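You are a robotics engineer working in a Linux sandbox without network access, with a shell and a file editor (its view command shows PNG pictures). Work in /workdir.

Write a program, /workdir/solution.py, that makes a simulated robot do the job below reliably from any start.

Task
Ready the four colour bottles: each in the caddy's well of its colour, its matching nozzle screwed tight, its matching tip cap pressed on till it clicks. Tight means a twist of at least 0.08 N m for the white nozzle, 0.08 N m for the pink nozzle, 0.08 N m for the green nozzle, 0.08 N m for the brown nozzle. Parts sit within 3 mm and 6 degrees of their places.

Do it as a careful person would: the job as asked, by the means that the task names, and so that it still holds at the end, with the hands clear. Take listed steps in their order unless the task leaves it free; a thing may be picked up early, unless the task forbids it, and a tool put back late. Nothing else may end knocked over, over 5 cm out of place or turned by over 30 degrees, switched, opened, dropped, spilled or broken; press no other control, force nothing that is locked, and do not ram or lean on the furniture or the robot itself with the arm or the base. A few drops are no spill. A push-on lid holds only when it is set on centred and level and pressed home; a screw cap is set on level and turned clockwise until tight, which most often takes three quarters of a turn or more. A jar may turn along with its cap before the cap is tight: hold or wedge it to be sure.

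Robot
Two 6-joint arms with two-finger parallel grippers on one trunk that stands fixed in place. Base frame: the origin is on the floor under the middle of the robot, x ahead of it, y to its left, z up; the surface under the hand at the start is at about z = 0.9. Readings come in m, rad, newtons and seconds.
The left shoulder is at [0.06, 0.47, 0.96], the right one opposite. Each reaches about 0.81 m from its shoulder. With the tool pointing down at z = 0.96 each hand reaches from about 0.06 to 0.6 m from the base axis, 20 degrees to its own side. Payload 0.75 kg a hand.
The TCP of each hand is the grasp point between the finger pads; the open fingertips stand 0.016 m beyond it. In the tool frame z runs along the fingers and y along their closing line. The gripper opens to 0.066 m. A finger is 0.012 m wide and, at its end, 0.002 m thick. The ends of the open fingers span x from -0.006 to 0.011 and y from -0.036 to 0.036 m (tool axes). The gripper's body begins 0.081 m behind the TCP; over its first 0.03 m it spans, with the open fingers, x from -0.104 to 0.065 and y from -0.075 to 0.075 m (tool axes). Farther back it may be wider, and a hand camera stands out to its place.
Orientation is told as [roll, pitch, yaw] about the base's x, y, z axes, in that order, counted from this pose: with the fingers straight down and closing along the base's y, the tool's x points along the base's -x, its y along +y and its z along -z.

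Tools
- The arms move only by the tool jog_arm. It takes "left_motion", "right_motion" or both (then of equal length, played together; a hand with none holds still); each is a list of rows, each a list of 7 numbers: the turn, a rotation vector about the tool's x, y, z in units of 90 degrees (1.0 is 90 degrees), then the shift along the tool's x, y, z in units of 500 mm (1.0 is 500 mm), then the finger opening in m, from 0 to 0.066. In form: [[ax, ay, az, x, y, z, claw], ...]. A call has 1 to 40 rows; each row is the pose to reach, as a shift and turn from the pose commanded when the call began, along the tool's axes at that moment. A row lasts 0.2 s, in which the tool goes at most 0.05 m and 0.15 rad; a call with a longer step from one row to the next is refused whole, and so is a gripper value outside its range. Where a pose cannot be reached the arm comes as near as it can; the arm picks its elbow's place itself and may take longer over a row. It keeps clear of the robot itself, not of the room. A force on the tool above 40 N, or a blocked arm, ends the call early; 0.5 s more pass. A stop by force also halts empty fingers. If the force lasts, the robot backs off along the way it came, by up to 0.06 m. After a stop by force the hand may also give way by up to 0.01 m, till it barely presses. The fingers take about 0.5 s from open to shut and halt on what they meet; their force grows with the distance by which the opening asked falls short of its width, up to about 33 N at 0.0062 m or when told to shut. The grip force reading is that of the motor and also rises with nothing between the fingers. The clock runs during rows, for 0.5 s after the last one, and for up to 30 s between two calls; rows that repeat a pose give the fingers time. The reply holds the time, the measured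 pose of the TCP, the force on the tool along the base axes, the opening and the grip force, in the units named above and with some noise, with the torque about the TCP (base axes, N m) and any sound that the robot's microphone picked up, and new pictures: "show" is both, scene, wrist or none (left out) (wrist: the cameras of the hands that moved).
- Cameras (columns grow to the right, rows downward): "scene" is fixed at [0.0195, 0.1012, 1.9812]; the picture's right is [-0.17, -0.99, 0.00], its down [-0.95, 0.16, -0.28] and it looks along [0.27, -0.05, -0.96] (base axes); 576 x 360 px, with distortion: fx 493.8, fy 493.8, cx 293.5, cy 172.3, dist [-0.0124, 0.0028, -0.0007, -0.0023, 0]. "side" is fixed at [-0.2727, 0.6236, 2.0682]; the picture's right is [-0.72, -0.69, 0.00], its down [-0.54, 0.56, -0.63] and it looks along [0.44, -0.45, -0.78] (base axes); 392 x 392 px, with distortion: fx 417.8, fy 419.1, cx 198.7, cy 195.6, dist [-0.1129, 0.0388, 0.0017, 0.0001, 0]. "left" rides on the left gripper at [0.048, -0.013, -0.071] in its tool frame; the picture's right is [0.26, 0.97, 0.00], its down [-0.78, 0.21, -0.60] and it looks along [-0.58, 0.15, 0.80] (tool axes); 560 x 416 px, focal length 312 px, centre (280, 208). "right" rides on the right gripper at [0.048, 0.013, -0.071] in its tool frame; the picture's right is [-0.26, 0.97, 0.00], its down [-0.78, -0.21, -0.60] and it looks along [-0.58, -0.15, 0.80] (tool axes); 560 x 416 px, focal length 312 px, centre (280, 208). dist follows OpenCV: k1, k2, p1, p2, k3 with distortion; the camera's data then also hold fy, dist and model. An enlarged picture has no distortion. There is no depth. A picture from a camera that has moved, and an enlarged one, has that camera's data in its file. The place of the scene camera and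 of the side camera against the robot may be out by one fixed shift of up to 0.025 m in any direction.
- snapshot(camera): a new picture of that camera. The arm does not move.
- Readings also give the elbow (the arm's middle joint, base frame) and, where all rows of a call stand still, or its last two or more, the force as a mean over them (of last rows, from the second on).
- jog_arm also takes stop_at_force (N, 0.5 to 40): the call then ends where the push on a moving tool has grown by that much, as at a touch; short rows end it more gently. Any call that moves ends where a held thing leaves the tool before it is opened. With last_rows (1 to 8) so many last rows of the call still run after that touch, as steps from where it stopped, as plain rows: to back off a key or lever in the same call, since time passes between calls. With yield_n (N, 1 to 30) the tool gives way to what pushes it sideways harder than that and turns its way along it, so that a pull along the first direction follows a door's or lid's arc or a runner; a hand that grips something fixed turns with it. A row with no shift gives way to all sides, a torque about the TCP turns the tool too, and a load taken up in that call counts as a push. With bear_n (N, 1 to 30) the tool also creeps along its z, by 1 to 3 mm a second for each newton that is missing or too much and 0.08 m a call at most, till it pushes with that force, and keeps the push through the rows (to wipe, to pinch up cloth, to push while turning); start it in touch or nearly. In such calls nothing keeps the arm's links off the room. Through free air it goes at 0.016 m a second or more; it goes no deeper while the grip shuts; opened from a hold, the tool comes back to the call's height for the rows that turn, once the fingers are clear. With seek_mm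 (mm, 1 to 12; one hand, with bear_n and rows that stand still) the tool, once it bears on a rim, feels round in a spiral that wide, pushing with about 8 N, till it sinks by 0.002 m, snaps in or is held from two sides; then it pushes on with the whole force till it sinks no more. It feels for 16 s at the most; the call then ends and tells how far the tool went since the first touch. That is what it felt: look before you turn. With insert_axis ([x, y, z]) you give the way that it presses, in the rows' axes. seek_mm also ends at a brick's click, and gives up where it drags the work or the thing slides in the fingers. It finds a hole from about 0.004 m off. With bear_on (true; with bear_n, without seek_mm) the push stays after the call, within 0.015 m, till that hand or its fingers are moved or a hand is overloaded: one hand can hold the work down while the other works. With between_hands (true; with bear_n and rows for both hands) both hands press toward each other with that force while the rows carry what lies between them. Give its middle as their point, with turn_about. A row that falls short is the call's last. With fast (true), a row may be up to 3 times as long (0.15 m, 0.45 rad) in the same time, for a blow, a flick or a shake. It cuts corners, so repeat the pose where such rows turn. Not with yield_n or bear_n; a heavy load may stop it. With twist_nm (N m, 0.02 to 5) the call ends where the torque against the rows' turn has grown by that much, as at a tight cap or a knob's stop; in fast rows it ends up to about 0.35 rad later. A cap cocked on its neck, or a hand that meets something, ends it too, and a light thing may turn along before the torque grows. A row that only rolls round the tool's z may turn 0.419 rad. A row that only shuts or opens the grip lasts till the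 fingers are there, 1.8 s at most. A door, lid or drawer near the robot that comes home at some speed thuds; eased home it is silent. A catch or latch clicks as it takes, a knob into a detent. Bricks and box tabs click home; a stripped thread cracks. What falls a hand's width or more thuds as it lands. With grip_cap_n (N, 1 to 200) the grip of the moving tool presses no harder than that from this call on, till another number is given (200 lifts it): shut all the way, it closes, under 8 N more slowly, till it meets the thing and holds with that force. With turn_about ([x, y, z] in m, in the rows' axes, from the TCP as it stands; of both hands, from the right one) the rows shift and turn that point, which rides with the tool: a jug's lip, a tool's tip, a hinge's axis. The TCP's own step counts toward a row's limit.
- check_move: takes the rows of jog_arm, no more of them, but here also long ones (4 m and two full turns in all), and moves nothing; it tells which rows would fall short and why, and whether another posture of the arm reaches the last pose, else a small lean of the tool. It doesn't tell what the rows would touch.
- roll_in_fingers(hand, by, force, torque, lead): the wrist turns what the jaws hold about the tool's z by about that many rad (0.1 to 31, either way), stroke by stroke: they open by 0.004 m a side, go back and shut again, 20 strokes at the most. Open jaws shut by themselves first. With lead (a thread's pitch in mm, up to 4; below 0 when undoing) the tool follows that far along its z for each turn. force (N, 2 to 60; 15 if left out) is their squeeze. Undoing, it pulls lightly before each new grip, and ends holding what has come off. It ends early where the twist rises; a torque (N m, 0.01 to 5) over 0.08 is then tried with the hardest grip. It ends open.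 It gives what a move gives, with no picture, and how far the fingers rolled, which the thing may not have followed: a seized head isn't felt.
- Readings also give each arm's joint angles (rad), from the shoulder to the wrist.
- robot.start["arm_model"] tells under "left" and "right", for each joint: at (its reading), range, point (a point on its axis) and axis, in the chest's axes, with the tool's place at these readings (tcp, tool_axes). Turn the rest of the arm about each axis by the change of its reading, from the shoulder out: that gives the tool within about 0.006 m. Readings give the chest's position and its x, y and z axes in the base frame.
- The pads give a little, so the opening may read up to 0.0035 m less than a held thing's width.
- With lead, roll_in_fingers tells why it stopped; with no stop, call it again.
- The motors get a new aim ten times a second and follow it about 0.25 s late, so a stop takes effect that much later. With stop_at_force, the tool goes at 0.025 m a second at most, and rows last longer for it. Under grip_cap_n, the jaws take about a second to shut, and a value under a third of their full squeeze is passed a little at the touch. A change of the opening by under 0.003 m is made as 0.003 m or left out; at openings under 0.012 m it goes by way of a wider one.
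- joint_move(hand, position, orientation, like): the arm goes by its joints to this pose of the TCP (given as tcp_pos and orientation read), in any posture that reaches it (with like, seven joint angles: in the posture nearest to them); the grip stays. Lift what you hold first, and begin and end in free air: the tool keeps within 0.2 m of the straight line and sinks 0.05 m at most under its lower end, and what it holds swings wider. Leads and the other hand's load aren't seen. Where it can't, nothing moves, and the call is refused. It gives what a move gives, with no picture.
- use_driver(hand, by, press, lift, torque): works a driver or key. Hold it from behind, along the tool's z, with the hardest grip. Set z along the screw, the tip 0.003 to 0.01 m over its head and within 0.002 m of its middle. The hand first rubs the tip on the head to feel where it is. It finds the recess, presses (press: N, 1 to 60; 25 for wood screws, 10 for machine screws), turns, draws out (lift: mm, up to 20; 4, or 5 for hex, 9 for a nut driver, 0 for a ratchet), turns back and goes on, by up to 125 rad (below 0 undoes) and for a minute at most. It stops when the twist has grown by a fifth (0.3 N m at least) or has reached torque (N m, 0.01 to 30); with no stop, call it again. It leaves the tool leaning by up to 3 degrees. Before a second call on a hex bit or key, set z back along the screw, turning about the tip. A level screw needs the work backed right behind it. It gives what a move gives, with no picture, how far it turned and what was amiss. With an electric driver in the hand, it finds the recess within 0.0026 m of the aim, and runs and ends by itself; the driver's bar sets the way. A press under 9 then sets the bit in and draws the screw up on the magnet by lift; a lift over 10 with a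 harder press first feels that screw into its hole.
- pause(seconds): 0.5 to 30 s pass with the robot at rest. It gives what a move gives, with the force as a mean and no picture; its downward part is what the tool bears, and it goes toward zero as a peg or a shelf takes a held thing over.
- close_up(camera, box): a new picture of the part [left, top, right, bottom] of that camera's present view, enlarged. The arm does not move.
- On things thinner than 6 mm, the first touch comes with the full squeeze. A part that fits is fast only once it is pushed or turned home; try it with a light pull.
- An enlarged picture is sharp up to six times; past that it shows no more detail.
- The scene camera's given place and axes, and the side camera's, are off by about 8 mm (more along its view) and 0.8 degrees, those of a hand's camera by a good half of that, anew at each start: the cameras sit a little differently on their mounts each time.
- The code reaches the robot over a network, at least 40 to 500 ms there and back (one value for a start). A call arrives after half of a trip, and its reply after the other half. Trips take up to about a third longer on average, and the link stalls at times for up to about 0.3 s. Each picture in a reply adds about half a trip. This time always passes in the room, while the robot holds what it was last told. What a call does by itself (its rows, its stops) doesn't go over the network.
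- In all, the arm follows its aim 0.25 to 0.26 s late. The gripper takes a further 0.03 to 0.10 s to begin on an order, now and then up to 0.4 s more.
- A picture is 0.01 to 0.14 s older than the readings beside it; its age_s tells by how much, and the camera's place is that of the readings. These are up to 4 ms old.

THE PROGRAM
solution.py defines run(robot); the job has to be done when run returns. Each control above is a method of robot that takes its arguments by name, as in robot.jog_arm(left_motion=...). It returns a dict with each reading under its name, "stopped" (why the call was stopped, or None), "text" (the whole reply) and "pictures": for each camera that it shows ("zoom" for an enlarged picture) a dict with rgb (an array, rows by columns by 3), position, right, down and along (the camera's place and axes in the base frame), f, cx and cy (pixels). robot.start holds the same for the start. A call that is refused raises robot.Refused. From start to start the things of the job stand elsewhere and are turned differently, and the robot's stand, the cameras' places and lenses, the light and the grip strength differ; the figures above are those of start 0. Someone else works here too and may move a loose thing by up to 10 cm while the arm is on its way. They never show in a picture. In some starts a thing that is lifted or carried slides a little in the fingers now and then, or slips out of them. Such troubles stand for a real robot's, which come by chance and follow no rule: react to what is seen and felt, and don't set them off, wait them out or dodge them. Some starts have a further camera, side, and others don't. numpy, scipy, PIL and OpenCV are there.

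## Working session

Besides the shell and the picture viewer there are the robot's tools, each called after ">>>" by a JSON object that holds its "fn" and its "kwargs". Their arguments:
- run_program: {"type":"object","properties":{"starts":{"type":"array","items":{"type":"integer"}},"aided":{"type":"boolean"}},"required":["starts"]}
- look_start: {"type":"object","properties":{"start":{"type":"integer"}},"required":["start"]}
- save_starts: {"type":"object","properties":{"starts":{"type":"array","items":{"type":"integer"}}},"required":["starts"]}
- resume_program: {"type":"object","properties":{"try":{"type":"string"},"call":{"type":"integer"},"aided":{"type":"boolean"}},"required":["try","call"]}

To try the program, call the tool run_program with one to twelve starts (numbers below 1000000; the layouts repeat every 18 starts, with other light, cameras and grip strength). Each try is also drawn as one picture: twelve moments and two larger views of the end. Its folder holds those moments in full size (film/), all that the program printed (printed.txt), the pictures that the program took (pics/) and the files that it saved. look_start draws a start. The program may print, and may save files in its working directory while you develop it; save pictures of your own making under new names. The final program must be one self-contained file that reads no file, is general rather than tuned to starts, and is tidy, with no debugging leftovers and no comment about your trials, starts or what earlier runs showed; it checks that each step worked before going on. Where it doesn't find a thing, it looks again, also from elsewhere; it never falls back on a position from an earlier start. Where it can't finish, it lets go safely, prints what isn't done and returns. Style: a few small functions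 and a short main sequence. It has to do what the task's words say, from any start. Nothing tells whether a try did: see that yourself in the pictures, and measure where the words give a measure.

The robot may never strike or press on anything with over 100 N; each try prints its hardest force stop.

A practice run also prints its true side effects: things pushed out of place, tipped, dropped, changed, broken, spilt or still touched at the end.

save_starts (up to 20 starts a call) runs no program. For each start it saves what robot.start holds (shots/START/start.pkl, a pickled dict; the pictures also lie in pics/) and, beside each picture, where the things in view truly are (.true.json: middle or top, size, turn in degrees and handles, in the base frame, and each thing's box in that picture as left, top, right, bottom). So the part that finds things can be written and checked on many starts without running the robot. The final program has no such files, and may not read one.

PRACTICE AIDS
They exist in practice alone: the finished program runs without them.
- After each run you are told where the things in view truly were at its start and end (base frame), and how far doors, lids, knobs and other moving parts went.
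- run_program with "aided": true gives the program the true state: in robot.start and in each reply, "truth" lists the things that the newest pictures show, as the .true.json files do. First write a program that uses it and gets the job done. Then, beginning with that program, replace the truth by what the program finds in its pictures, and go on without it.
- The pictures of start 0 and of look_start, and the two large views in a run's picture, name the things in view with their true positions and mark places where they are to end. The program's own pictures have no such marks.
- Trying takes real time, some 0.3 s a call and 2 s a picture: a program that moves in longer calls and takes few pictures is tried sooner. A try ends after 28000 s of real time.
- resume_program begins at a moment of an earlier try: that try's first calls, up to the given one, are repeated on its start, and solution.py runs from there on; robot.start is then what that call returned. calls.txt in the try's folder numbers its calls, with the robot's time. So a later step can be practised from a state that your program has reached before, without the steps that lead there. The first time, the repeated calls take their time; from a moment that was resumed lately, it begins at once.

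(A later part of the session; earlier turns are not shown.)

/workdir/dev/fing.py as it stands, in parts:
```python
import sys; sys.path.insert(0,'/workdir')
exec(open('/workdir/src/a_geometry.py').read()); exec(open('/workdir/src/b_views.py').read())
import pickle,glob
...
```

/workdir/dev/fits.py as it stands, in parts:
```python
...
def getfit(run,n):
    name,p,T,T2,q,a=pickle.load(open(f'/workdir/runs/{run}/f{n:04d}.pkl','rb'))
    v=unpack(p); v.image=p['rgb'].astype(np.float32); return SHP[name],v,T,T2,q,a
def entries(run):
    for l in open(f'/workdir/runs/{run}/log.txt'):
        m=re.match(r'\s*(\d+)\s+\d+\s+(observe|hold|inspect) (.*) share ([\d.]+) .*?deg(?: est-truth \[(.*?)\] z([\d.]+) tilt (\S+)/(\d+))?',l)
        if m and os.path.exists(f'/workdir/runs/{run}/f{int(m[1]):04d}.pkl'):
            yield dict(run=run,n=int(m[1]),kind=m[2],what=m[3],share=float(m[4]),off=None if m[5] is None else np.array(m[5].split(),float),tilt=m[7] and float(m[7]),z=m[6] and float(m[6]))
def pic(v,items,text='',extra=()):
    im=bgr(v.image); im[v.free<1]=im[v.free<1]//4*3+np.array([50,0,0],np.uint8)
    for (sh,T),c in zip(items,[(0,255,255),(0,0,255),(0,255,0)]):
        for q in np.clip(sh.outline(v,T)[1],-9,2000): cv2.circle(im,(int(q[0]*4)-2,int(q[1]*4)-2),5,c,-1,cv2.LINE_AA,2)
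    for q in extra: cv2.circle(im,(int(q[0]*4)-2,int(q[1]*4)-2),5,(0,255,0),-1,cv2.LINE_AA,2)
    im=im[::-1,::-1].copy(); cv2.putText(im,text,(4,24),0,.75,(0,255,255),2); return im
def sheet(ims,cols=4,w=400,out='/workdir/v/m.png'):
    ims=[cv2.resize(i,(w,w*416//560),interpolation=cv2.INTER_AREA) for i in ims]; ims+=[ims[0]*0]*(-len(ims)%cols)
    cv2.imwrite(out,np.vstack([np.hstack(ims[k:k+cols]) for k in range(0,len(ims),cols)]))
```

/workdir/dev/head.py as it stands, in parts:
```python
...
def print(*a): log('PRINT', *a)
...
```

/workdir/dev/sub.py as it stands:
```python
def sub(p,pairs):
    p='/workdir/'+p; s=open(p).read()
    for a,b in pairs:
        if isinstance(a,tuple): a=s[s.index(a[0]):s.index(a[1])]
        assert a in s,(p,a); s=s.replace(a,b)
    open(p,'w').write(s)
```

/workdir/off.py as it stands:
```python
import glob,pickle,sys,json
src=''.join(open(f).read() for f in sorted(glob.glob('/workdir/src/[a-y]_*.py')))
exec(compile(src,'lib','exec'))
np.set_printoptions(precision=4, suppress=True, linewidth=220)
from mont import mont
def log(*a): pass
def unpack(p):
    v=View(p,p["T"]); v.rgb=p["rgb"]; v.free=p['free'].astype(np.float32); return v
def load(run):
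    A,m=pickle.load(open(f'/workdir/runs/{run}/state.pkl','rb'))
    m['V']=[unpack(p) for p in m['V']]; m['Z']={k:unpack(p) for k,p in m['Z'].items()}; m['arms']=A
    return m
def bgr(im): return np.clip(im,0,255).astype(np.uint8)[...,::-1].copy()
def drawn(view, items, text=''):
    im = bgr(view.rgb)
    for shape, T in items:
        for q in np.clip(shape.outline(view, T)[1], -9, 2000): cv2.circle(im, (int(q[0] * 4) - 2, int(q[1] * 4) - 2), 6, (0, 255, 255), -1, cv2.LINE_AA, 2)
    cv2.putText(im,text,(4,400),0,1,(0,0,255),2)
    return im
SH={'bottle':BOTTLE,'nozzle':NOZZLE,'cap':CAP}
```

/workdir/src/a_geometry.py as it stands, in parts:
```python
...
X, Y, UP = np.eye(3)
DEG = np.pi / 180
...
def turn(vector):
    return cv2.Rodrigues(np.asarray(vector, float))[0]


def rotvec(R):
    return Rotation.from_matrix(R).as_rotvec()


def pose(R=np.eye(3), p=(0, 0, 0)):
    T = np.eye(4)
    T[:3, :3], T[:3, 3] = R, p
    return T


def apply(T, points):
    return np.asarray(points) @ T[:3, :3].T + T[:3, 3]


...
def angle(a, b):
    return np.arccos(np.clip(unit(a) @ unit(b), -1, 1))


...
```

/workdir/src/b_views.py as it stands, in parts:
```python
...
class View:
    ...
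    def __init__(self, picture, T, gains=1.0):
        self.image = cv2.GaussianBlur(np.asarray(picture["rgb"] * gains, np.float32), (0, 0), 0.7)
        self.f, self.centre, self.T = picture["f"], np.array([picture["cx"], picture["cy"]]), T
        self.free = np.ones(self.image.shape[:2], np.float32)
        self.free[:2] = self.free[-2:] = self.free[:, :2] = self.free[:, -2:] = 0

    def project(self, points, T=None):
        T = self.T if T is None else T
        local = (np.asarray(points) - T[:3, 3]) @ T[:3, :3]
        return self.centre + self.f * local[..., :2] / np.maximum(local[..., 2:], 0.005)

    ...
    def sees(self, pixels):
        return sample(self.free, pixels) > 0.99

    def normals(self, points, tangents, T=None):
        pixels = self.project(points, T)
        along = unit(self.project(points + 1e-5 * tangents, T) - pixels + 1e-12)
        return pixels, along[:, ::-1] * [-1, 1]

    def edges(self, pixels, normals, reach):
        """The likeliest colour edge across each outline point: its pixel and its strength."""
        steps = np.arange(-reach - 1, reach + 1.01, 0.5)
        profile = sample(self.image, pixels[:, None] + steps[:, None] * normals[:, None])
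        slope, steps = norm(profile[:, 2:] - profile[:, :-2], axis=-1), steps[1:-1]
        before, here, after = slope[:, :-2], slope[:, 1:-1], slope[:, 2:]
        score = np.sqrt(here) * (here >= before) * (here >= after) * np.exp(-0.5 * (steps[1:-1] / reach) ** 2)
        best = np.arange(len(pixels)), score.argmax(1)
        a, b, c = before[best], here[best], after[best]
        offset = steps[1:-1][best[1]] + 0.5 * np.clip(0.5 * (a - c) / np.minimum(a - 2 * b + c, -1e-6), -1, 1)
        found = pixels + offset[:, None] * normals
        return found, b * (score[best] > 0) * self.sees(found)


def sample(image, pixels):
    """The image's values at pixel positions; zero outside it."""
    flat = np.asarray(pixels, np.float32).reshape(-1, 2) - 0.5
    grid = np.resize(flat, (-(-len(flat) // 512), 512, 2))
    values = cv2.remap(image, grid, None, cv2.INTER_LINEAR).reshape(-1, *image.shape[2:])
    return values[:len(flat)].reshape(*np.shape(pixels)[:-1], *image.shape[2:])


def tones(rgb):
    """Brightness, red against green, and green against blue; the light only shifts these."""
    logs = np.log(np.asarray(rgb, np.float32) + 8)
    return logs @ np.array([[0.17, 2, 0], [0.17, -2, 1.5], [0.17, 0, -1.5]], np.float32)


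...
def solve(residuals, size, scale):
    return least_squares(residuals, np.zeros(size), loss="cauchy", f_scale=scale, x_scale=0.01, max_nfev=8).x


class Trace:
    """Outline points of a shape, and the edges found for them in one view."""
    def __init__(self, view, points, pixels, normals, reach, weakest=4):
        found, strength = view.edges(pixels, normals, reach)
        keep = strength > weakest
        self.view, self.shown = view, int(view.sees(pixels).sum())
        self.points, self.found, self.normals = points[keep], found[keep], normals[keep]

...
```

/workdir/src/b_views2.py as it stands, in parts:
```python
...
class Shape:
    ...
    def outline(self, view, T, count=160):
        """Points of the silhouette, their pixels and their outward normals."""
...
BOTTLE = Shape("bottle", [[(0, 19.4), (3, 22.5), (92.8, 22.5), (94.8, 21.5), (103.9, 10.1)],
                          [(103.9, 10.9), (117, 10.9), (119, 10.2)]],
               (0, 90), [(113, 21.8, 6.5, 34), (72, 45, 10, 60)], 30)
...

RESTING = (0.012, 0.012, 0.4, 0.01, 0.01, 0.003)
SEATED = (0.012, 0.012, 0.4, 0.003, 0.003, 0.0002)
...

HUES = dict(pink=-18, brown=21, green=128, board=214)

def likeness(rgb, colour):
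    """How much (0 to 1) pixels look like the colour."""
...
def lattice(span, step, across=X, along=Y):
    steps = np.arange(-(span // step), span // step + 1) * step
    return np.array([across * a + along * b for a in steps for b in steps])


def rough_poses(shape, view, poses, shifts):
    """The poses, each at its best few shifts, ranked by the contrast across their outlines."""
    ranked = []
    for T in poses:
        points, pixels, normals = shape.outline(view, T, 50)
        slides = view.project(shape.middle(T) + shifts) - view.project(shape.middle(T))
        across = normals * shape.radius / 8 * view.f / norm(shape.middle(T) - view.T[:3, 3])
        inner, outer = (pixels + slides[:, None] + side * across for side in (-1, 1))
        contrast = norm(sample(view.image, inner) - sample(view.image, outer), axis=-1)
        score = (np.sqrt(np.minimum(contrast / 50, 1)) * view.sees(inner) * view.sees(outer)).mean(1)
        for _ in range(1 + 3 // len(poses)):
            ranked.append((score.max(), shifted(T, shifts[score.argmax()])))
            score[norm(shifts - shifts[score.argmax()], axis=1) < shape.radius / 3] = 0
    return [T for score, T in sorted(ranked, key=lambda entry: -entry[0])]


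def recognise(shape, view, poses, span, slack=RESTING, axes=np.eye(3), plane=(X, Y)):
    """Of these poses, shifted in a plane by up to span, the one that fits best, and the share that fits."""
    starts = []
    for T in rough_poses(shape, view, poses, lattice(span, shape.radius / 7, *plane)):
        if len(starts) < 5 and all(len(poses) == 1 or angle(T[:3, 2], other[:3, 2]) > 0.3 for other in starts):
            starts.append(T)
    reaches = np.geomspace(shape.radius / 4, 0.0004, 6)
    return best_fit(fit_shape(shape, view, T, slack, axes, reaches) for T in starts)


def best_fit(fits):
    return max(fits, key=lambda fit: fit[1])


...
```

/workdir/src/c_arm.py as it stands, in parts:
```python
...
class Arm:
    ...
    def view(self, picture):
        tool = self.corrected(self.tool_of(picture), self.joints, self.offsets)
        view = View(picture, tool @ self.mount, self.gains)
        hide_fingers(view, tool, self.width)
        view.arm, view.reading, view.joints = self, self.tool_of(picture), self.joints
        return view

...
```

```bash
cd /workdir && cut -c12-230 runs/041_start13/log.txt | sed 's/  */ /g'
```

```text
 [0.4014, 0.0896, 1.0434] [-0.005, -0.775, 1.049] [1.018, 0.588, 0.0, 0.951, 0.023, 0.827, -0.038]
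 rest pose-goal [-9.8 1.6 -1. 1.6 -0.1 -8.7] joints-goal [-0.8 7.3 6.1 -4.3 -4. 0.6] fk(joints)-goal [-10.1 1.6 -1.4 1.2 -0.3 -6.9] IK-joints [-0.7 1.1 4.1 1.3 -5.4 -1.7]
 rest pose-goal [-9.8 1.6 -1. 1.5 -0.1 -8.6] joints-goal [-0.8 6.3 6.1 -4.3 -4. 0.6] fk(joints)-goal [-9.2 1.1 -1.4 1.1 -0.3 -6.3] IK-joints [-0.5 1.9 4.2 1.1 -5.3 -1.4]
 rest pose-goal [-9.8 1.6 -1. 1.5 -0.2 -8.5] joints-goal [-0.8 6.3 6.1 -4.3 -4. 0.6] fk(joints)-goal [-9.2 1.1 -1.4 1.1 -0.3 -6.3] IK-joints [-0.6 1.5 4.5 1.2 -5.2 -1.6]
 rest pose-goal [-9.8 1.6 -1. 1.4 -0.2 -8.4] joints-goal [-0.8 6.3 8.1 -4.3 -4. 0.6] fk(joints)-goal [-10.9 2.2 -1.4 1. -0.6 -7.1] IK-joints [-0.5 1.2 2.6 1. -5.1 -1.3]
 [ 0. -1. 1. 1. -1. -1.]
 cycle pose-goal [-1.2 2.4 1.9 1. 0.9 -4.5] joints-goal [-0.8 6.3 -1.9 2.7 -2. -3.4] fk(joints)-goal [-1.8 1.5 1.7 0.7 0.9 -3. ] IK-joints [-0.9 0.5 4.1 2.3 -4.6 -1.6]
 cycle pose-goal [ 1.7 1.5 -0.4 1.4 1.4 -3.7] joints-goal [-0.8 6.3 -1.9 0.7 -4. 0.6] fk(joints)-goal [ 0.2 1.2 -1.3 1.1 0.9 -2.7] IK-joints [-0.7 1.6 1. 2.6 -3.7 -2.2]
 cycle pose-goal [-1.1 0.7 0.5 1.4 1. -4. ] joints-goal [-0.8 6.3 -1.9 -1.3 -2. -1.4] fk(joints)-goal [-3.2 -0.7 0.1 1.2 0.6 -3. ] IK-joints [-0.7 1.3 1.6 3.3 -4. -1.5]
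 cycle pose-goal [ 1.4 0.9 1.9 1. 1.3 -4.5] joints-goal [-0.8 6.3 1.1 2.7 -6. -3.4] fk(joints)-goal [-1. 1. 1.6 0.8 1. -3.8] IK-joints [-0.5 0.1 3.3 2.1 -5.3 -1.3]
 rest pose-goal [ 1.4 0.9 1.9 1. 1.3 -4.5] joints-goal [-0.8 6.3 1.1 2.7 -6. -3.4] fk(joints)-goal [-1. 1. 1.6 0.8 1. -3.8] IK-joints [-0.5 0.1 3.3 2.1 -5.3 -1.3]
 rest pose-goal [ 1.4 0.9 1.9 1. 1.2 -4.4] joints-goal [-0.8 4.3 1.1 2.7 -6. -3.4] fk(joints)-goal [ 0.7 -0.1 1.6 0.7 0.9 -2.4] IK-joints [-0.6 1.7 3.6 2.2 -5.3 -1.5]
 rest pose-goal [ 1.4 0.9 1.9 0.9 1.2 -4.3] joints-goal [-0.8 4.3 1.1 2.7 -6. -3.4] fk(joints)-goal [ 0.7 -0.1 1.6 0.7 0.9 -2.4] IK-joints [-0.5 1.4 3.7 2. -5.1 -1.2]
 on 1 pose-goal [ 1.4 0.9 1.9 0.9 1.2 -4.2] joints-goal [-0.8 4.3 1.1 2.7 -6. -3.4] fk(joints)-goal [ 0.7 -0.1 1.6 0.7 0.9 -2.4] IK-joints [-0.5 1.5 3.3 2. -4.8 -1.2]
 on 2 pose-goal [ 1.4 0.9 1.9 0.9 1.1 -4.2] joints-goal [-0.8 4.3 1.1 2.7 -6. -3.4] fk(joints)-goal [ 0.7 -0.1 1.6 0.7 0.9 -2.4] IK-joints [-0.6 1. 4. 2.1 -5.1 -1.4]
 on 3 pose-goal [ 1.4 0.9 1.9 0.9 1.1 -4.1] joints-goal [-0.8 4.3 3.1 2.7 -6. -3.4] fk(joints)-goal [-1. 1. 1.6 0.5 0.6 -3.3] IK-joints [-0.6 1.1 1.7 2.1 -4.7 -1.3]
 on 4 pose-goal [ 0.7 -0.3 0.5 0.9 1. -4. ] joints-goal [-0.8 4.3 3.1 2.7 -6. -3.4] fk(joints)-goal [-1. 1. 1.6 0.5 0.6 -3.3] IK-joints [ 0.1 0.6 2.1 -1.3 -4.8 1.5]
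 on 5 pose-goal [ 0.7 -0.3 0.5 1. 1. -3.8] joints-goal [-0.8 2.3 3.1 2.7 -6. -3.4] fk(joints)-goal [ 0.7 -0.1 1.6 0.5 0.5 -2. ] IK-joints [-0.1 2.9 0.9 -1.1 -3.9 1.3]
 on 6 pose-goal [ 5.6 4.2 8.9 -0.2 1.9 -4.2] joints-goal [ -0.8 2.3 5.1 14.7 -11. -12.4] fk(joints)-goal [ 6.4 3. 8.2 -0.8 1.8 -2.1] IK-joints [-1.2 2.4 2. 2.5 -3. -2.7]
 back 1 pose-goal [ 5.6 4.2 8.9 -0.2 1.8 -5. ] joints-goal [ -0.8 2.3 8.1 14.7 -13. -12.4] fk(joints)-goal [ 5.6 3.5 8.1 -0.8 1.7 -3.2] IK-joints [-1.3 1.9 2.6 2.7 -4. -3.1]
 back 2 pose-goal [ 2.1 6.2 8.8 -0.6 1.4 -5.6] joints-goal [ -0.8 2.3 8.1 14.7 -8. -12.4] fk(joints)-goal [ 1.3 6.2 8.3 -1.2 1.1 -3.9] IK-joints [-1. 2. 2.6 2.2 -5.1 -2.4]
 back 3 pose-goal [ 1.2 6.7 8.8 -0.6 1.3 -5.4] joints-goal [ -0.8 2.3 8.1 14.7 -8. -12.4] fk(joints)-goal [ 1.3 6.2 8.3 -1.2 1.1 -3.9] IK-joints [-1.1 2.3 0.9 2.1 -2.8 -2.4]
 back 4 pose-goal [-4.3 5. 4.6 0. -0.1 -5.7] joints-goal [-0.8 2.3 8.1 7.7 -2. -8.4] fk(joints)-goal [-6.1 5.8 5.4 -0.8 -0.2 -4.8] IK-joints [-1.2 0.7 2.8 0.7 -5.4 -0.7]
 back 5 pose-goal [-4.7 4.4 3.9 0.1 -0.3 -5.6] joints-goal [-0.8 2.3 6.1 5.7 -2. -6.4] fk(joints)-goal [-4.7 4.3 4. -0.4 -0.1 -3.9] IK-joints [-1.2 0.1 5.5 1.3 -5.5 -1.8]
 back 6 pose-goal [-4.7 4.4 3.9 0.1 -0.3 -5.4] joints-goal [-0.8 2.3 6.1 5.7 -2. -6.4] fk(joints)-goal [-4.7 4.3 4. -0.4 -0.1 -3.9] IK-joints [-1.2 0.1 4.7 1.3 -4.8 -1.7]
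 back 7 pose-goal [-8.9 1.1 1. 1.1 -0.7 -5.2] joints-goal [-0.8 2.3 6.1 -3.3 -1. -1.4] fk(joints)-goal [-8.5 0.2 0.1 0.6 -0.9 -4.1] IK-joints [-1. 2.2 -0.5 2.4 -0.9 -2.6]
 back 8 pose-goal [-7.2 0.1 1. 1.2 -0.7 -5. ] joints-goal [-0.8 2.3 6.1 -3.3 -1. -1.4] fk(joints)-goal [-8.5 0.2 0.1 0.6 -0.9 -4.1] IK-joints [-1.2 1.1 1.7 2.7 -4. -2.9]
 back 9 pose-goal [-7.2 0.1 1. 1.2 -0.6 -4.8] joints-goal [-0.8 2.3 5.1 -3.3 -1. -1.4] fk(joints)-goal [-7.7 -0.3 0.1 0.7 -0.8 -3.6] IK-joints [-1.1 1.6 1.3 2.5 -3. -2.8]
 back 10 pose-goal [-6.1 1.9 -2.9 1.2 -0.8 -3.9] joints-goal [-0.8 2.3 1.1 -3.3 3. 1.6] fk(joints)-goal [-6.6 1.5 -1.9 0.6 -0.8 -2.4] IK-joints [-0.9 0.9 3.4 0.6 -4.6 0.1]
```

```bash
cd /workdir && cat > dev/an20.py <<'E'
from fits import *
sh,v,T,T2,q,a=getfit('038_start13',1167)
pts,px,nr=sh.outline(v,T); k=np.argmin(px[:,1]); print(px[k],nr[k])
print(sample(v.image,px[k]+np.arange(-9,10,1.5)[:,None]*nr[k]).round().astype(int).T)
def plausible(rgb,colour):
    light,a,b=np.moveaxis(tones(rgb),-1,0)
    dark=np.clip((1.95-light)/.15,0,1)
    if colour=='white': return np.exp(-(a*a+b*b)/0.12)
    return np.maximum(likeness(rgb,colour),dark)
ims=[]
for run,n,c in [('038_start13',1167,'pink'),('038_start13',1029,'brown'),('038_start13',234,'brown'),('038_start13',1033,'brown'),('038_start13',407,'green'),('038_start9',869,'white'),('038_start9',878,'white'),('037_start8',723,'green')]:
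    sh,v,T,T2,q,a=getfit(run,n)
    ims.append(pic(v,[(sh,T2)],str(n))); ims.append((np.dstack([likeness(v.image,c),plausible(v.image,c),plausible(v.image,c)])*255).astype(np.uint8)[::-1,::-1])
sheet(ims,4,380)
E
cd dev && python3 an20.py
```

```text
[279.3046  57.3739] [-0.0278 -0.9996]
[[156 159 159 157 151 122  86  74  70  68  69  77  88]
 [ 72  74  75  77  84  82  73  73  70  67  68  75  86]
 [100 102 102 103 105  94  76  73  70  68  68  72  81]]
```

View /workdir/v/m.png

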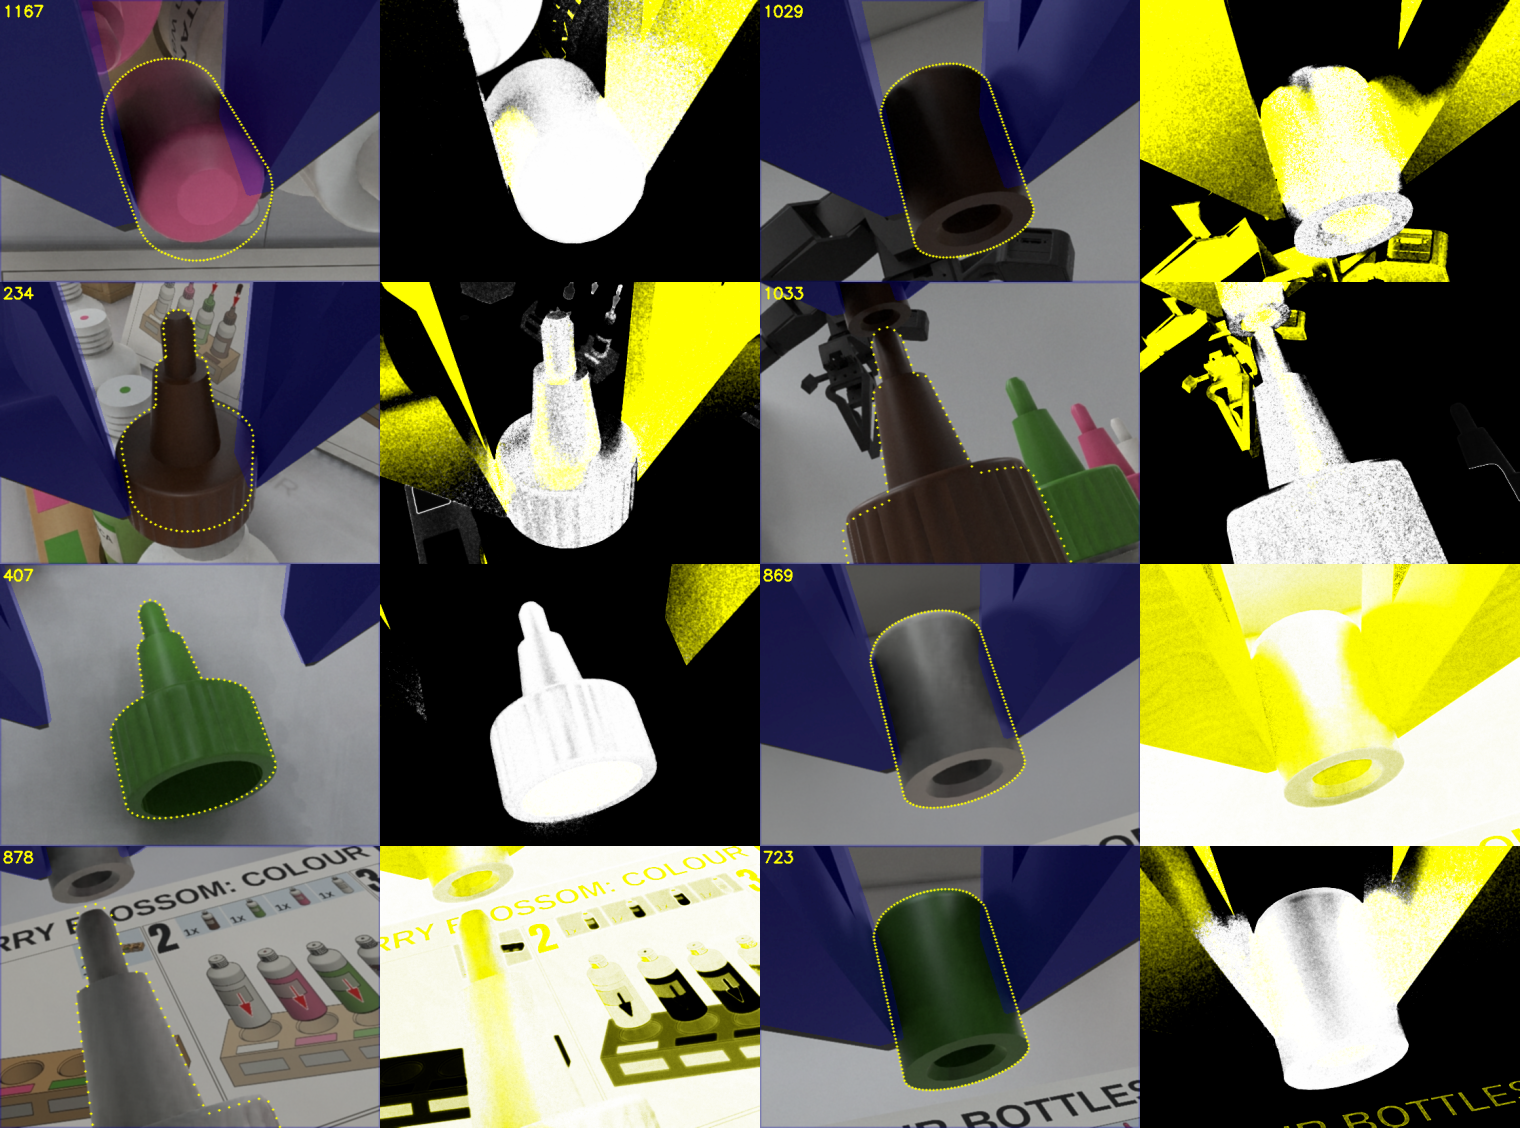

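```bash
cd /workdir && cp -r src old/src_038 && python3 - <<'E'
import sys; sys.path.insert(0,'dev')
from sub import sub
sub('src/b_views.py',[
("""        self.free[:2] = self.free[-2:] = self.free[:, :2] = self.free[:, -2:] = 0
""","""        self.free[:2] = self.free[-2:] = self.free[:, :2] = self.free[:, -2:] = 0
        self.inside = self.outside = np.ones_like(self.free)
"""),
("""    def normals(self, points""","""    def expect(self, colour):
        \"\"\"Make edges count for less unless they have this colour inside them and another outside.\"\"\"
        soft = cv2.GaussianBlur(self.image, (0, 0), 1)
        light, a, b = np.moveaxis(tones(soft), -1, 0)
        if colour == "white":
            self.inside = 0.1 + 0.9 * np.exp(-(a * a + b * b) / 0.2)
        else:
            own = np.minimum(2 * likeness(soft, colour), 1).astype(np.float32)
            self.inside, self.outside = np.maximum(own, np.clip((1.95 - light) / 0.15, 0.08, 1)), 1 - 0.7 * own

    def fitness(self, pixels, across):
        return sample(self.inside, pixels - across) * sample(self.outside, pixels + across)

    def normals(self, points"""),
("""        profile = sample(self.image, pixels[:, None] + steps[:, None] * normals[:, None])
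        slope, steps = norm(profile[:, 2:] - profile[:, :-2], axis=-1), steps[1:-1]
        before, here, after = slope[:, :-2], slope[:, 1:-1], slope[:, 2:]
        score = np.sqrt(here) * (here >= before) * (here >= after) * np.exp(-0.5 * (steps[1:-1] / reach) ** 2)
        best = np.arange(len(pixels)), score.argmax(1)
        a, b, c = before[best], here[best], after[best]
        offset = steps[1:-1][best[1]] + 0.5 * np.clip(0.5 * (a - c) / np.minimum(a - 2 * b + c, -1e-6), -1, 1)
        found = pixels + offset[:, None] * normals
        return found, b * (score[best] > 0) * self.sees(found)
""","""        spots = pixels[:, None] + steps[:, None] * normals[:, None]
        profile = sum(sample(self.image, spots + side * normals[:, None, ::-1] * [-1, 1]) for side in (-1.5, 0, 1.5)) / 3
        slope = norm(profile[:, 2:] - profile[:, :-2], axis=-1)
        before, here, after = slope[:, :-2], slope[:, 1:-1], slope[:, 2:]
        strength = here * (here >= before) * (here >= after) * self.fitness(spots[:, 2:-2], 4 * normals[:, None])
        best = np.arange(len(pixels)), (strength * np.exp(-(steps[2:-2] / reach) ** 2)).argmax(1)
        a, b, c = before[best], here[best], after[best]
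        offset = steps[2:-2][best[1]] + 0.5 * np.clip(0.5 * (a - c) / np.minimum(a - 2 * b + c, -1e-6), -1, 1)
        found = pixels + offset[:, None] * normals
        return found, strength[best] * self.sees(found)
"""),
("""        self.view, self.shown = view, int(view.sees(pixels).sum())
""","""        self.view, self.shown, self.strength = view, int(view.sees(pixels).sum()), strength[keep]
""")])
sub('src/b_views2.py',[
(("RESTING = (0.012","HUES = dict"),'''RESTING = (0.02, 0.02, 0.4, 0.01, 0.01, 0.003)
SEATED = (0.02, 0.02, 0.4, 0.002, 0.002, 0.002)
ASKEW = (0.2, 0.2, 0.4, 0.01, 0.01, 0.005)
GRIPPED = (0.01, 0.1, 0.01, 0.002, 0.0003, 0.002)
REACHES = np.array([4, 3, 2, 1, 0.6, 0.4, 0.4]) / 1000
K=dict(w=.2,lo=1.5,hi=5)

def fit_shape(shape, view, T, slack=RESTING, axes=np.eye(3), widest=0.004):
    """Let a shape's outline settle on a view; returns its pose and the share of the outline that fits.

    Slack tells how far it may turn about and shift along the given axes; widest, how far edges are looked for.
    """
    middle, step = pose(p=shape.middle(T)), np.zeros(6)
    pixel = norm(shape.middle(T) - view.T[:3, 3]) / view.f

    def moved(x):
        return middle @ pose(turn(axes @ x[:3]), axes @ x[3:]) @ inv(middle) @ T

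    for reach in np.r_[np.geomspace(widest, 0.0004, 6), 0.0004]:
        trace = Trace(view, *shape.outline(view, moved(step)), max(1.5, reach / pixel), K['lo'])
        sure = np.minimum((trace.strength - K['lo']) / K['hi'], 1)
        for _ in range(3):
            misses = np.array([trace.misses(moved(x)) * pixel for x in step + np.eye(7, 6, -1) * 1e-5])
            slopes = (misses[1:] - misses[0]) / 1e-5
            weighted = slopes * sure * K['w'] * (reach / 0.0004) / (reach ** 2 / 4 + 4 * misses[0] ** 2)
            step -= np.linalg.solve(weighted @ slopes.T + np.diag(np.power(slack, -2.0)),
                                    weighted @ misses[0] + step / np.square(slack))
    good = abs(trace.misses(moved(step))) < max(0.7, 0.00025 / pixel)
    return moved(step), sure[good].sum() / max(trace.shown, 30)


'''),
("""        points, pixels, normals = shape.outline(view, T, 50)
        slides = view.project(shape.middle(T) + shifts) - view.project(shape.middle(T))
        across = normals * shape.radius / 8 * view.f / norm(shape.middle(T) - view.T[:3, 3])
        inner, outer = (pixels + slides[:, None] + side * across for side in (-1, 1))
        contrast = norm(sample(view.image, inner) - sample(view.image, outer), axis=-1)
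        score = (np.sqrt(np.minimum(contrast / 50, 1)) * view.sees(inner) * view.sees(outer)).mean(1)
""","""        points, _, normals = shape.outline(view, T, 50)
        pixels = view.project(apply(T, points) + shifts[:, None])
        across = normals * shape.radius / 8 * view.f / norm(shape.middle(T) - view.T[:3, 3])
        contrast = norm(sample(view.image, pixels - across) - sample(view.image, pixels + across), axis=-1)
        seen = view.sees(pixels - across) & view.sees(pixels + across)
        score = (np.sqrt(np.minimum(contrast * view.fitness(pixels, across) / 50, 1)) * seen).sum(1) / (seen.sum(1) + 15)
"""),
("""    reaches = np.geomspace(shape.radius / 4, 0.0004, 6)
    return best_fit(fit_shape(shape, view, T, slack, axes, reaches) for T in starts)
""","""    return best_fit(fit_shape(shape, view, T, slack, axes, shape.radius / 4) for T in starts)
""")])
E
sed -i '/^REACHES/d' src/b_views2.py
cat > dev/an21.py <<'E'
from fits import *
import off
RUNS=sys.argv[1:] or ['035_start8','037_start8','038_start13','038_start9']
def local(sh,v,T,slack,axes=np.eye(3)):
    return best_fit(fit_shape(sh,v,T,slack,axes,w) for w in (.001,.004))
def hold(sh,v,T,axes,first):
    slack=GRIPPED if first else (0.004,0.1,0.004,0.002,YS,0.002)
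    fit=local(sh,v,T,slack,axes)
    if fit[1]<.9:
        m=pose(p=sh.middle(T)); poses=[m@pose(turn(axes[:,1]*a))@inv(m)@T for a in np.arange(-60,61,6)*DEG]
        f2=recognise(sh,v,poses,.012,slack,axes,axes.T[::2])
        if f2[1]>fit[1]+.03: fit=f2
    return fit
YS=.0001
def evaluate(run,show=True):
    out=[]; C=None; last=None; ims=[]
    for e in entries(run):
        if e['kind']=='inspect' or e['off'] is None: continue
        sh,v,T,T2,q,a=getfit(run,e['n']); truth=sh.middle(T2)*1e3-e['off'] if q>.6 or e['kind']=='hold' else sh.middle(T)*1e3-e['off']
        if sh is not BOTTLE: v.expect(e['what'].split()[0])
        if e['kind']=='hold':
            first=last is None or last['what']!=e['what'] or last['z']-e['z']>.05 or e['z']<1.0 and last['kind']!='hold'
            first=first or C is None
            Tn,qn=hold(sh,v,T if first else v.T@C,a[1],first); C=inv(v.T)@Tn; last=e; e['new']=sh.middle(Tn)*1e3-truth; e['mouth']=(Tn[:3,3]-sh.middle(Tn))*1e3; e['mouth0']=(T2[:3,3]-sh.middle(T2))*1e3
        else:
            seat=last is not None and 0<e['n']-last['n']<12 and last['z']>1.05 and last['what']!=e['what']
            if seat: T=pose(p=sh.middle(T)-UP*sh.length/2)
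            Tn,qn=local(sh,v,T,SEATED if seat else (a[0] if a else RESTING)); e['new']=sh.middle(Tn)*1e3-truth
            if seat:
                top=lambda T:(apply(T,UP*sh.length)-sh.middle(T))*1e3
                out.append((run,e['n'],last['what'],last['off']-e['off']-(top(T2)+0)*[1,1,0],last['new']-e['new']-top(Tn)*[1,1,0],qn,last['q']))
            else: last=None
        e['q']=qn
        if show and (qn<.8 or norm(e['new']-e['off'])>2.5):
            ims.append(pic(v,[(sh,Tn),(sh,T2)],'%s %d %s %.2f>%.2f t%d/%.0f'%(run[:3],e['n'],e['kind'][0],q,qn,e['tilt'],angle(Tn[:3,2],UP)/DEG)))
            print(run,e['n'],e['kind'],e['what'],'%.2f>%.2f'%(q,qn),e['off'],e['new'].round(1),e['tilt'],round(angle(Tn[:3,2],UP)/DEG))
    return out,ims
if __name__=='__main__':
    from multiprocessing import Pool
    R=Pool(2).map(evaluate,RUNS); pairs=sum((r[0] for r in R),[]); ims=sum((r[1] for r in R),[])
    for p in pairs: print(p[0][:3],p[1],p[2],p[3].round(1),p[4].round(1),'%.2f %.2f'%p[5:])
    for k in (3,4): d=np.array([norm(p[k][:2]) for p in pairs]); print(np.percentile(d,[50,75,90,100]))
    pickle.dump(ims,open('/tmp/ims.pkl','wb'))
E
cd dev && time python3 an21.py 2>&1 | sed 's/  */ /g'
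```

```text
035_start8 204 observe pink bottle 0.84>0.80 [ 1.5 -5.6 0.5] [ 1.4 -5.5 0.6] 0.0 1
035_start8 240 observe brown nozzle 0.97>0.71 [ 0.2 -6.4 0.8] [ 0.2 -6.4 0.7] 0.0 0
035_start8 519 observe white bottle 0.80>0.74 [ 0.3 -5.9 1.4] [ 1.9 -5.7 0.2] 0.0 0
035_start8 549 observe white bottle 0.77>0.79 [ 0.2 -6.2 2.1] [-0.1 -6.2 2.1] 0.0 1
035_start8 694 observe brown nozzle 0.30>0.27 [ 0.5 -5.2 0.1] [ 0.5 -5.2 -0. ] 0.0 0
035_start8 708 observe brown tip cap 0.84>0.79 [ 1.3 -5.4 0.3] [ 0.9 -5.3 0.1] 0.0 1
035_start8 736 hold green tip cap 1.00>0.72 [ 1.5 -5.7 -0.3] [-3. -6.9 5. ] 1.0 59
035_start8 755 observe green tip cap 0.81>0.72 [ 1.6 -5.3 0.3] [ 1.4 -5.4 -1.1] 0.0 2
035_start8 758 observe green tip cap 0.81>0.74 [ 1.1 -4.8 -1.5] [ 0.7 -5.2 -1. ] 0.0 7
035_start8 768 hold green tip cap 0.61>0.53 [ -2.8 -16.6 0.2] [ 1.2 -5.2 -1.5] 1.0 37
035_start8 770 hold green tip cap 0.69>0.37 [ -5.2 -11.9 -14.7] [ 0.5 -6.7 0.1] 3.0 26
035_start8 771 observe green nozzle 0.56>0.06 [ -7.7 -13.3 -18.5] [ -7.9 -12.7 -18.3] 5.0 0
035_start8 781 hold green tip cap 0.59>0.21 [ -2.8 -8.7 -24. ] [ 0.1 -6.4 0.1] 17.0 39
035_start8 782 observe green nozzle 0.48>0.04 [ -3.7 -10.3 -38.5] [ -3.3 -10.6 -38.4] 16.0 0
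038_start9 218 observe brown nozzle 0.00>0.00 [-16.9 -39. 0.5] [-16.9 -39. 0.5] 0.0 0
038_start9 258 observe brown nozzle 0.93>0.68 [8. 5.9 1.1] [8. 5.9 0.9] 0.0 0
038_start9 351 hold green nozzle 0.79>0.96 [10.6 2.6 -1.9] [8.3 5.3 0.5] 90.0 90
038_start9 360 observe green nozzle 0.24>0.18 [2. 3. 4.] [4.8 2.4 2.8] 114.0 90
038_start9 502 observe pink nozzle 0.81>0.96 [1.3 5.2 1.1] [4.5 6.4 1. ] 0.0 0
038_start9 506 observe pink nozzle 0.67>0.66 [4. 6.2 0.9] [4.1 6. 1. ] 0.0 4
038_start9 584 observe pink nozzle 0.76>0.65 [4.4 5.9 0.7] [4.4 5.9 0.7] 0.0 4
038_start9 618 hold white nozzle 0.92>0.68 [4. 5.8 0.8] [4.2 5.8 0.7] 8.0 7
038_start9 634 observe white bottle 0.88>0.69 [5.8 6.3 0.4] [5.5 6.6 0.5] 0.0 0
038_start9 641 observe white nozzle 0.79>0.95 [1.6 5.5 1.4] [4.4 6. 1. ] 0.0 0
038_start9 646 observe white nozzle 0.75>0.75 [1.5 5. 3.2] [2.6 5.3 1.2] 0.0 5
035 257 brown nozzle [ 0.5 -0.6 -0.4] [ 0.4 -0.2 -0.4] 1.00 1.00
035 336 green nozzle [0.1 0.9 0. ] [ 0.6 0.9 -0.1] 1.00 0.90
035 427 pink nozzle [-0.3 0.4 0. ] [-0.5 0.4 -0.1] 0.97 0.99
035 519 white nozzle [ 2.5 0.2 -1.6] [ 0.4 -0.2 -0.3] 0.74 0.99
035 534 white nozzle [ 2.3 0. -2.5] [ 0.5 -0.4 -1.5] 0.85 1.00
035 549 white nozzle [ 2. 0.6 -2. ] [ 1.8 0.7 -2. ] 0.79 0.98
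035 588 white nozzle [-1. -0.3 -0.9] [-1.3 -0.2 -1. ] 0.89 0.93
035 694 brown tip cap [ 0.6 -0.4 0.3] [ 0.3 -0.2 0.4] 0.27 0.86
035 737 green tip cap [ 0.3 0.5 -0.8] [-4.4 -0.6 5. ] 0.97 0.72
035 771 green tip cap [2.6 1.4 3.8] [ 8.4 6. 18.3] 0.06 0.37
035 782 green tip cap [ 1.2 1.5 14.5] [ 3.4 4.2 38.5] 0.04 0.21
037 520 white nozzle [ 0.5 0.3 -0.9] [-0.2 -0.8 -0.2] 0.79 0.94
037 623 brown tip cap [ 0.8 -0.7 0.7] [ 0.3 -0.4 0.1] 0.57 0.87
037 635 brown tip cap [ 1.1 -0.7 0.2] [ 1.5 -0.7 0.5] 0.89 0.69
037 724 green tip cap [0.1 0.5 0.7] [-0.1 0.4 0.6] 0.23 1.00
037 752 pink tip cap [-1.3 0.3 0. ] [-1.3 0.3 -0. ] 0.37 1.02
037 789 white tip cap [ 0.9 0.2 -0.2] [ 0.8 0.1 -0.1] 0.37 1.00
038 243 brown nozzle [ 4.9 5.4 -4.5] [-6.8 -8.7 -4.1] 0.90 0.57
038 325 brown nozzle [ 3.4 -4.9 0.4] [-1. 0.4 0.3] 1.00 0.92
038 430 green nozzle [ 0.2 -1.8 0.8] [ 1.1 -0.9 -0.2] 0.25 1.00
038 752 pink nozzle [-0.1 -0.8 0.4] [-0.1 -0.1 0. ] 0.85 0.97
038 766 pink nozzle [-0.6 -1.8 0. ] [-0. -0.8 -0.6] 0.80 0.97
038 777 pink nozzle [-0.6 -1.1 0.3] [-0.1 0.2 -0.2] 0.84 0.97
038 820 pink nozzle [-0.4 -0.7 0.2] [-0. 0.1 -0.2] 0.92 0.96
038 939 white nozzle [-0.2 -0.4 -0.1] [-0.4 -0.3 0.1] 0.90 0.93
038 1033 brown tip cap [-1. 5.4 3.1] [-0.8 2.4 1.5] 0.83 0.92
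038 1044 brown tip cap [-0.9 6.8 3. ] [-0.4 2.8 0.2] 0.89 0.70
038 1054 brown tip cap [-0.9 5.4 1.7] [-0.4 2.6 -0.5] 0.81 0.79
038 1098 brown tip cap [-1.1 7.6 2.2] [-1.1 3.5 0.6] 0.84 0.85
038 1113 brown tip cap [ 0.8 2.4 -2.3] [-1. 9.3 2.1] 0.57 0.47
038 1140 green tip cap [-0.5 0.7 0.6] [ 0.1 0.8 -0.5] 1.02 1.00
038 1171 pink tip cap [-1.7 -1.5 5.7] [-1.4 -0.6 2.1] 1.00 1.02
038 1189 pink tip cap [-2.1 -1.6 4.9] [ 1.1 -0.7 -9.3] 1.00 0.98
038 1212 pink tip cap [-2.3 -1.7 4.4] [ 3.6 -0.1 -13.6] 1.00 0.94
038 1256 pink tip cap [-3.8 -1.3 4.1] [-0. 0.6 0.2] 1.00 1.00
038 1273 pink tip cap [-10.7 -3.1 14. ] [-0. 0.6 -2. ] 0.95 0.92
038 274 brown nozzle [ 0.4 0.4 -0.1] [ 0.3 0.3 -0.3] 1.00 1.00
038 384 green nozzle [-0.7 -0.3 0.4] [-0.7 -0.2 0.1] 0.85 0.99
038 495 pink nozzle [-0.4 -0.3 0.2] [ 0. 0. -0.3] 0.83 0.98
038 609 white nozzle [-0.5 -1. 0.2] [-0.5 -1. 0.3] 0.93 0.97
038 622 white nozzle [ 0.3 -1.1 0.5] [ 0.1 -1.1 0.8] 0.82 0.68
038 634 white nozzle [-1.4 -0.9 -0.3] [-1.5 -0.5 -0.5] 0.69 0.91
038 735 brown tip cap [0. 2.3 0.9] [-0.1 1.6 0.6] 0.93 0.83
038 767 green tip cap [ 2.5 -1.9 0.7] [ 0.7 -1.2 0.1] 0.95 1.00
038 837 pink tip cap [1.9 0.3 1.1] [ 0.6 0.3 -0.1] 0.99 1.00
038 878 white tip cap [ 3.7 -0.1 0.7] [1.5 0.2 0.4] 0.95 1.00
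038 892 white tip cap [ 3.1 -0.7 0.7] [ 1.2 -0.5 0.3] 0.95 0.99
038 914 white tip cap [ 2.8 -0.6 0. ] [ 1. -0.4 -0.5] 0.95 0.99
038 966 white tip cap [ 2. -0.6 -0.2] [ 0.7 -0.4 -0.7] 0.97 0.92
[ 1.8946 2.8593 5.6183 11.0998]
[ 1.0641 1.5607 3.8201 11.0803]
real	0m17.425s
user	0m24.737s
sys	0m1.101s
```

```bash
cd /workdir/dev && cat > an22.py <<'E'
from an21 import *
def show(run,ns):
    ims=[]
    for e in entries(run):
        if e['n'] in ns:
            sh,v,T,T2,q,a=getfit(run,e['n'])
            if sh is not BOTTLE: v.expect(e['what'].split()[0])
            Tn,qn=hold(sh,v,T,a[1],True) if e['kind']=='hold' else local(sh,v,T,a[0] if a else RESTING)
            ims.append(pic(v,[(sh,Tn),(sh,T)],'%s %d %s %.2f>%.2f t%d/%.0f'%(run[:3],e['n'],e['kind'][0],q,qn,e['tilt'],angle(Tn[:3,2],UP)/DEG)))
            print(e['n'],(e['off']+(sh.middle(Tn)-sh.middle(T2))*1e3).round(1))
    return ims
if __name__=='__main__':
    sheet(show('035_start8',[240,736])+show('038_start13',[234,1029,1041,1110,1182,1203,1033])+show('038_start9',[258,506,618]))
E
python3 an22.py
```

```text
240 [ 0.2 -6.4  0.7]
736 [-3.6 -7.2  8.7]
234 [  3.    2.7 -12.5]
1029 [2.2 8.7 3. ]
1033 [ 3.1  4.3 -0.3]
1041 [2.8 9.5 3. ]
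1110 [ 1.9 11.1  3. ]
1182 [ 1.9  6.4 -9. ]
1203 [  4.9   7.1 -13. ]
258 [8.  5.9 0.9]
506 [4.1 6.  1. ]
618 [4.  5.8 0.8]
```

View /workdir/v/m.png

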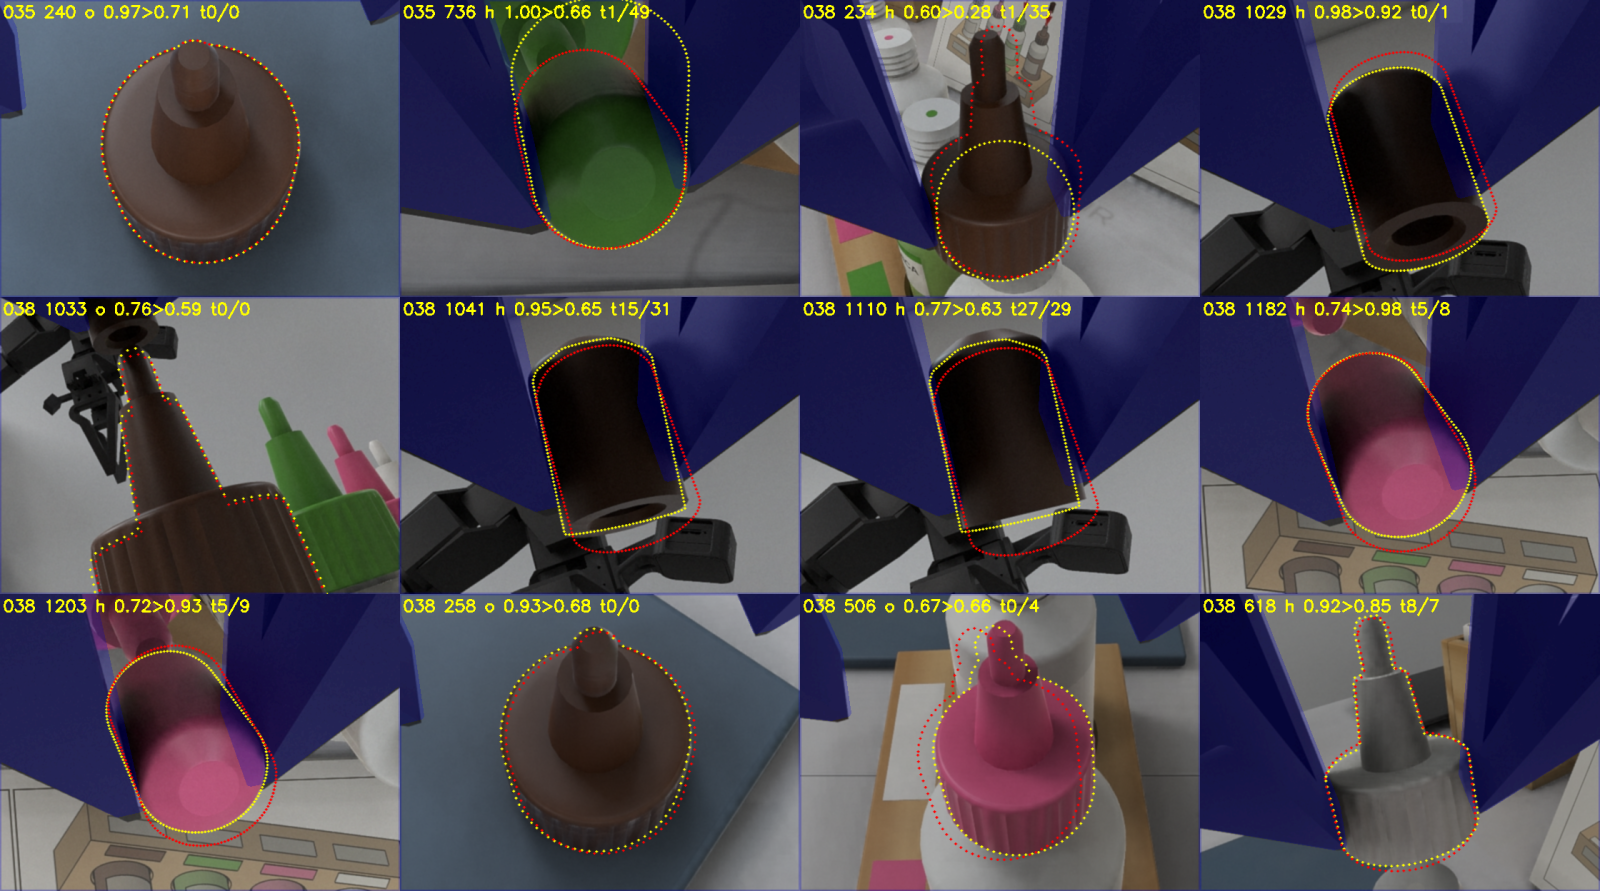

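```bash
cd /workdir && python3 - <<'E'
import sys; sys.path.insert(0,'dev')
from sub import sub
sub('src/b_views.py',[
("0.1 + 0.9 * np.exp","0.3 + 0.7 * np.exp"),("0.15, 0.08, 1)), 1 - 0.7 * own","0.15, 0.3, 1)), 1 - 0.6 * own"),
("4 * normals[:, None])","5 * normals[:, None])"),
("return found, strength[best] * self.sees(found)","return found, b * (strength[best] > 0) * self.sees(found)")])
E
cd dev; cat > an20.py <<'E'
from an21 import *
sh,v,T,T2,q,a=getfit('038_start13',234); v.expect('brown'); axes=a[1]
m=pose(p=sh.middle(T)); poses=[m@pose(turn(axes[:,1]*x))@inv(m)@T for x in np.arange(-60,61,6)*DEG]
R=rough_poses(sh,v,poses,lattice(.012,sh.radius/7,*axes.T[::2]))
ims=[]
for P in R[:8]:
    F,s=fit_shape(sh,v,P,GRIPPED,axes,sh.radius/4)
    ims.append(pic(v,[(sh,F),(sh,P)],'%.0f %s %.2f'%(rotvec(P[:3,:3]@T[:3,:3].T)@axes[:,1]/DEG,(axes.T@(sh.middle(P)-sh.middle(T))*1e3).round(),s)))
sheet(ims)
E
python3 an20.py
```

```text
(no output)
```

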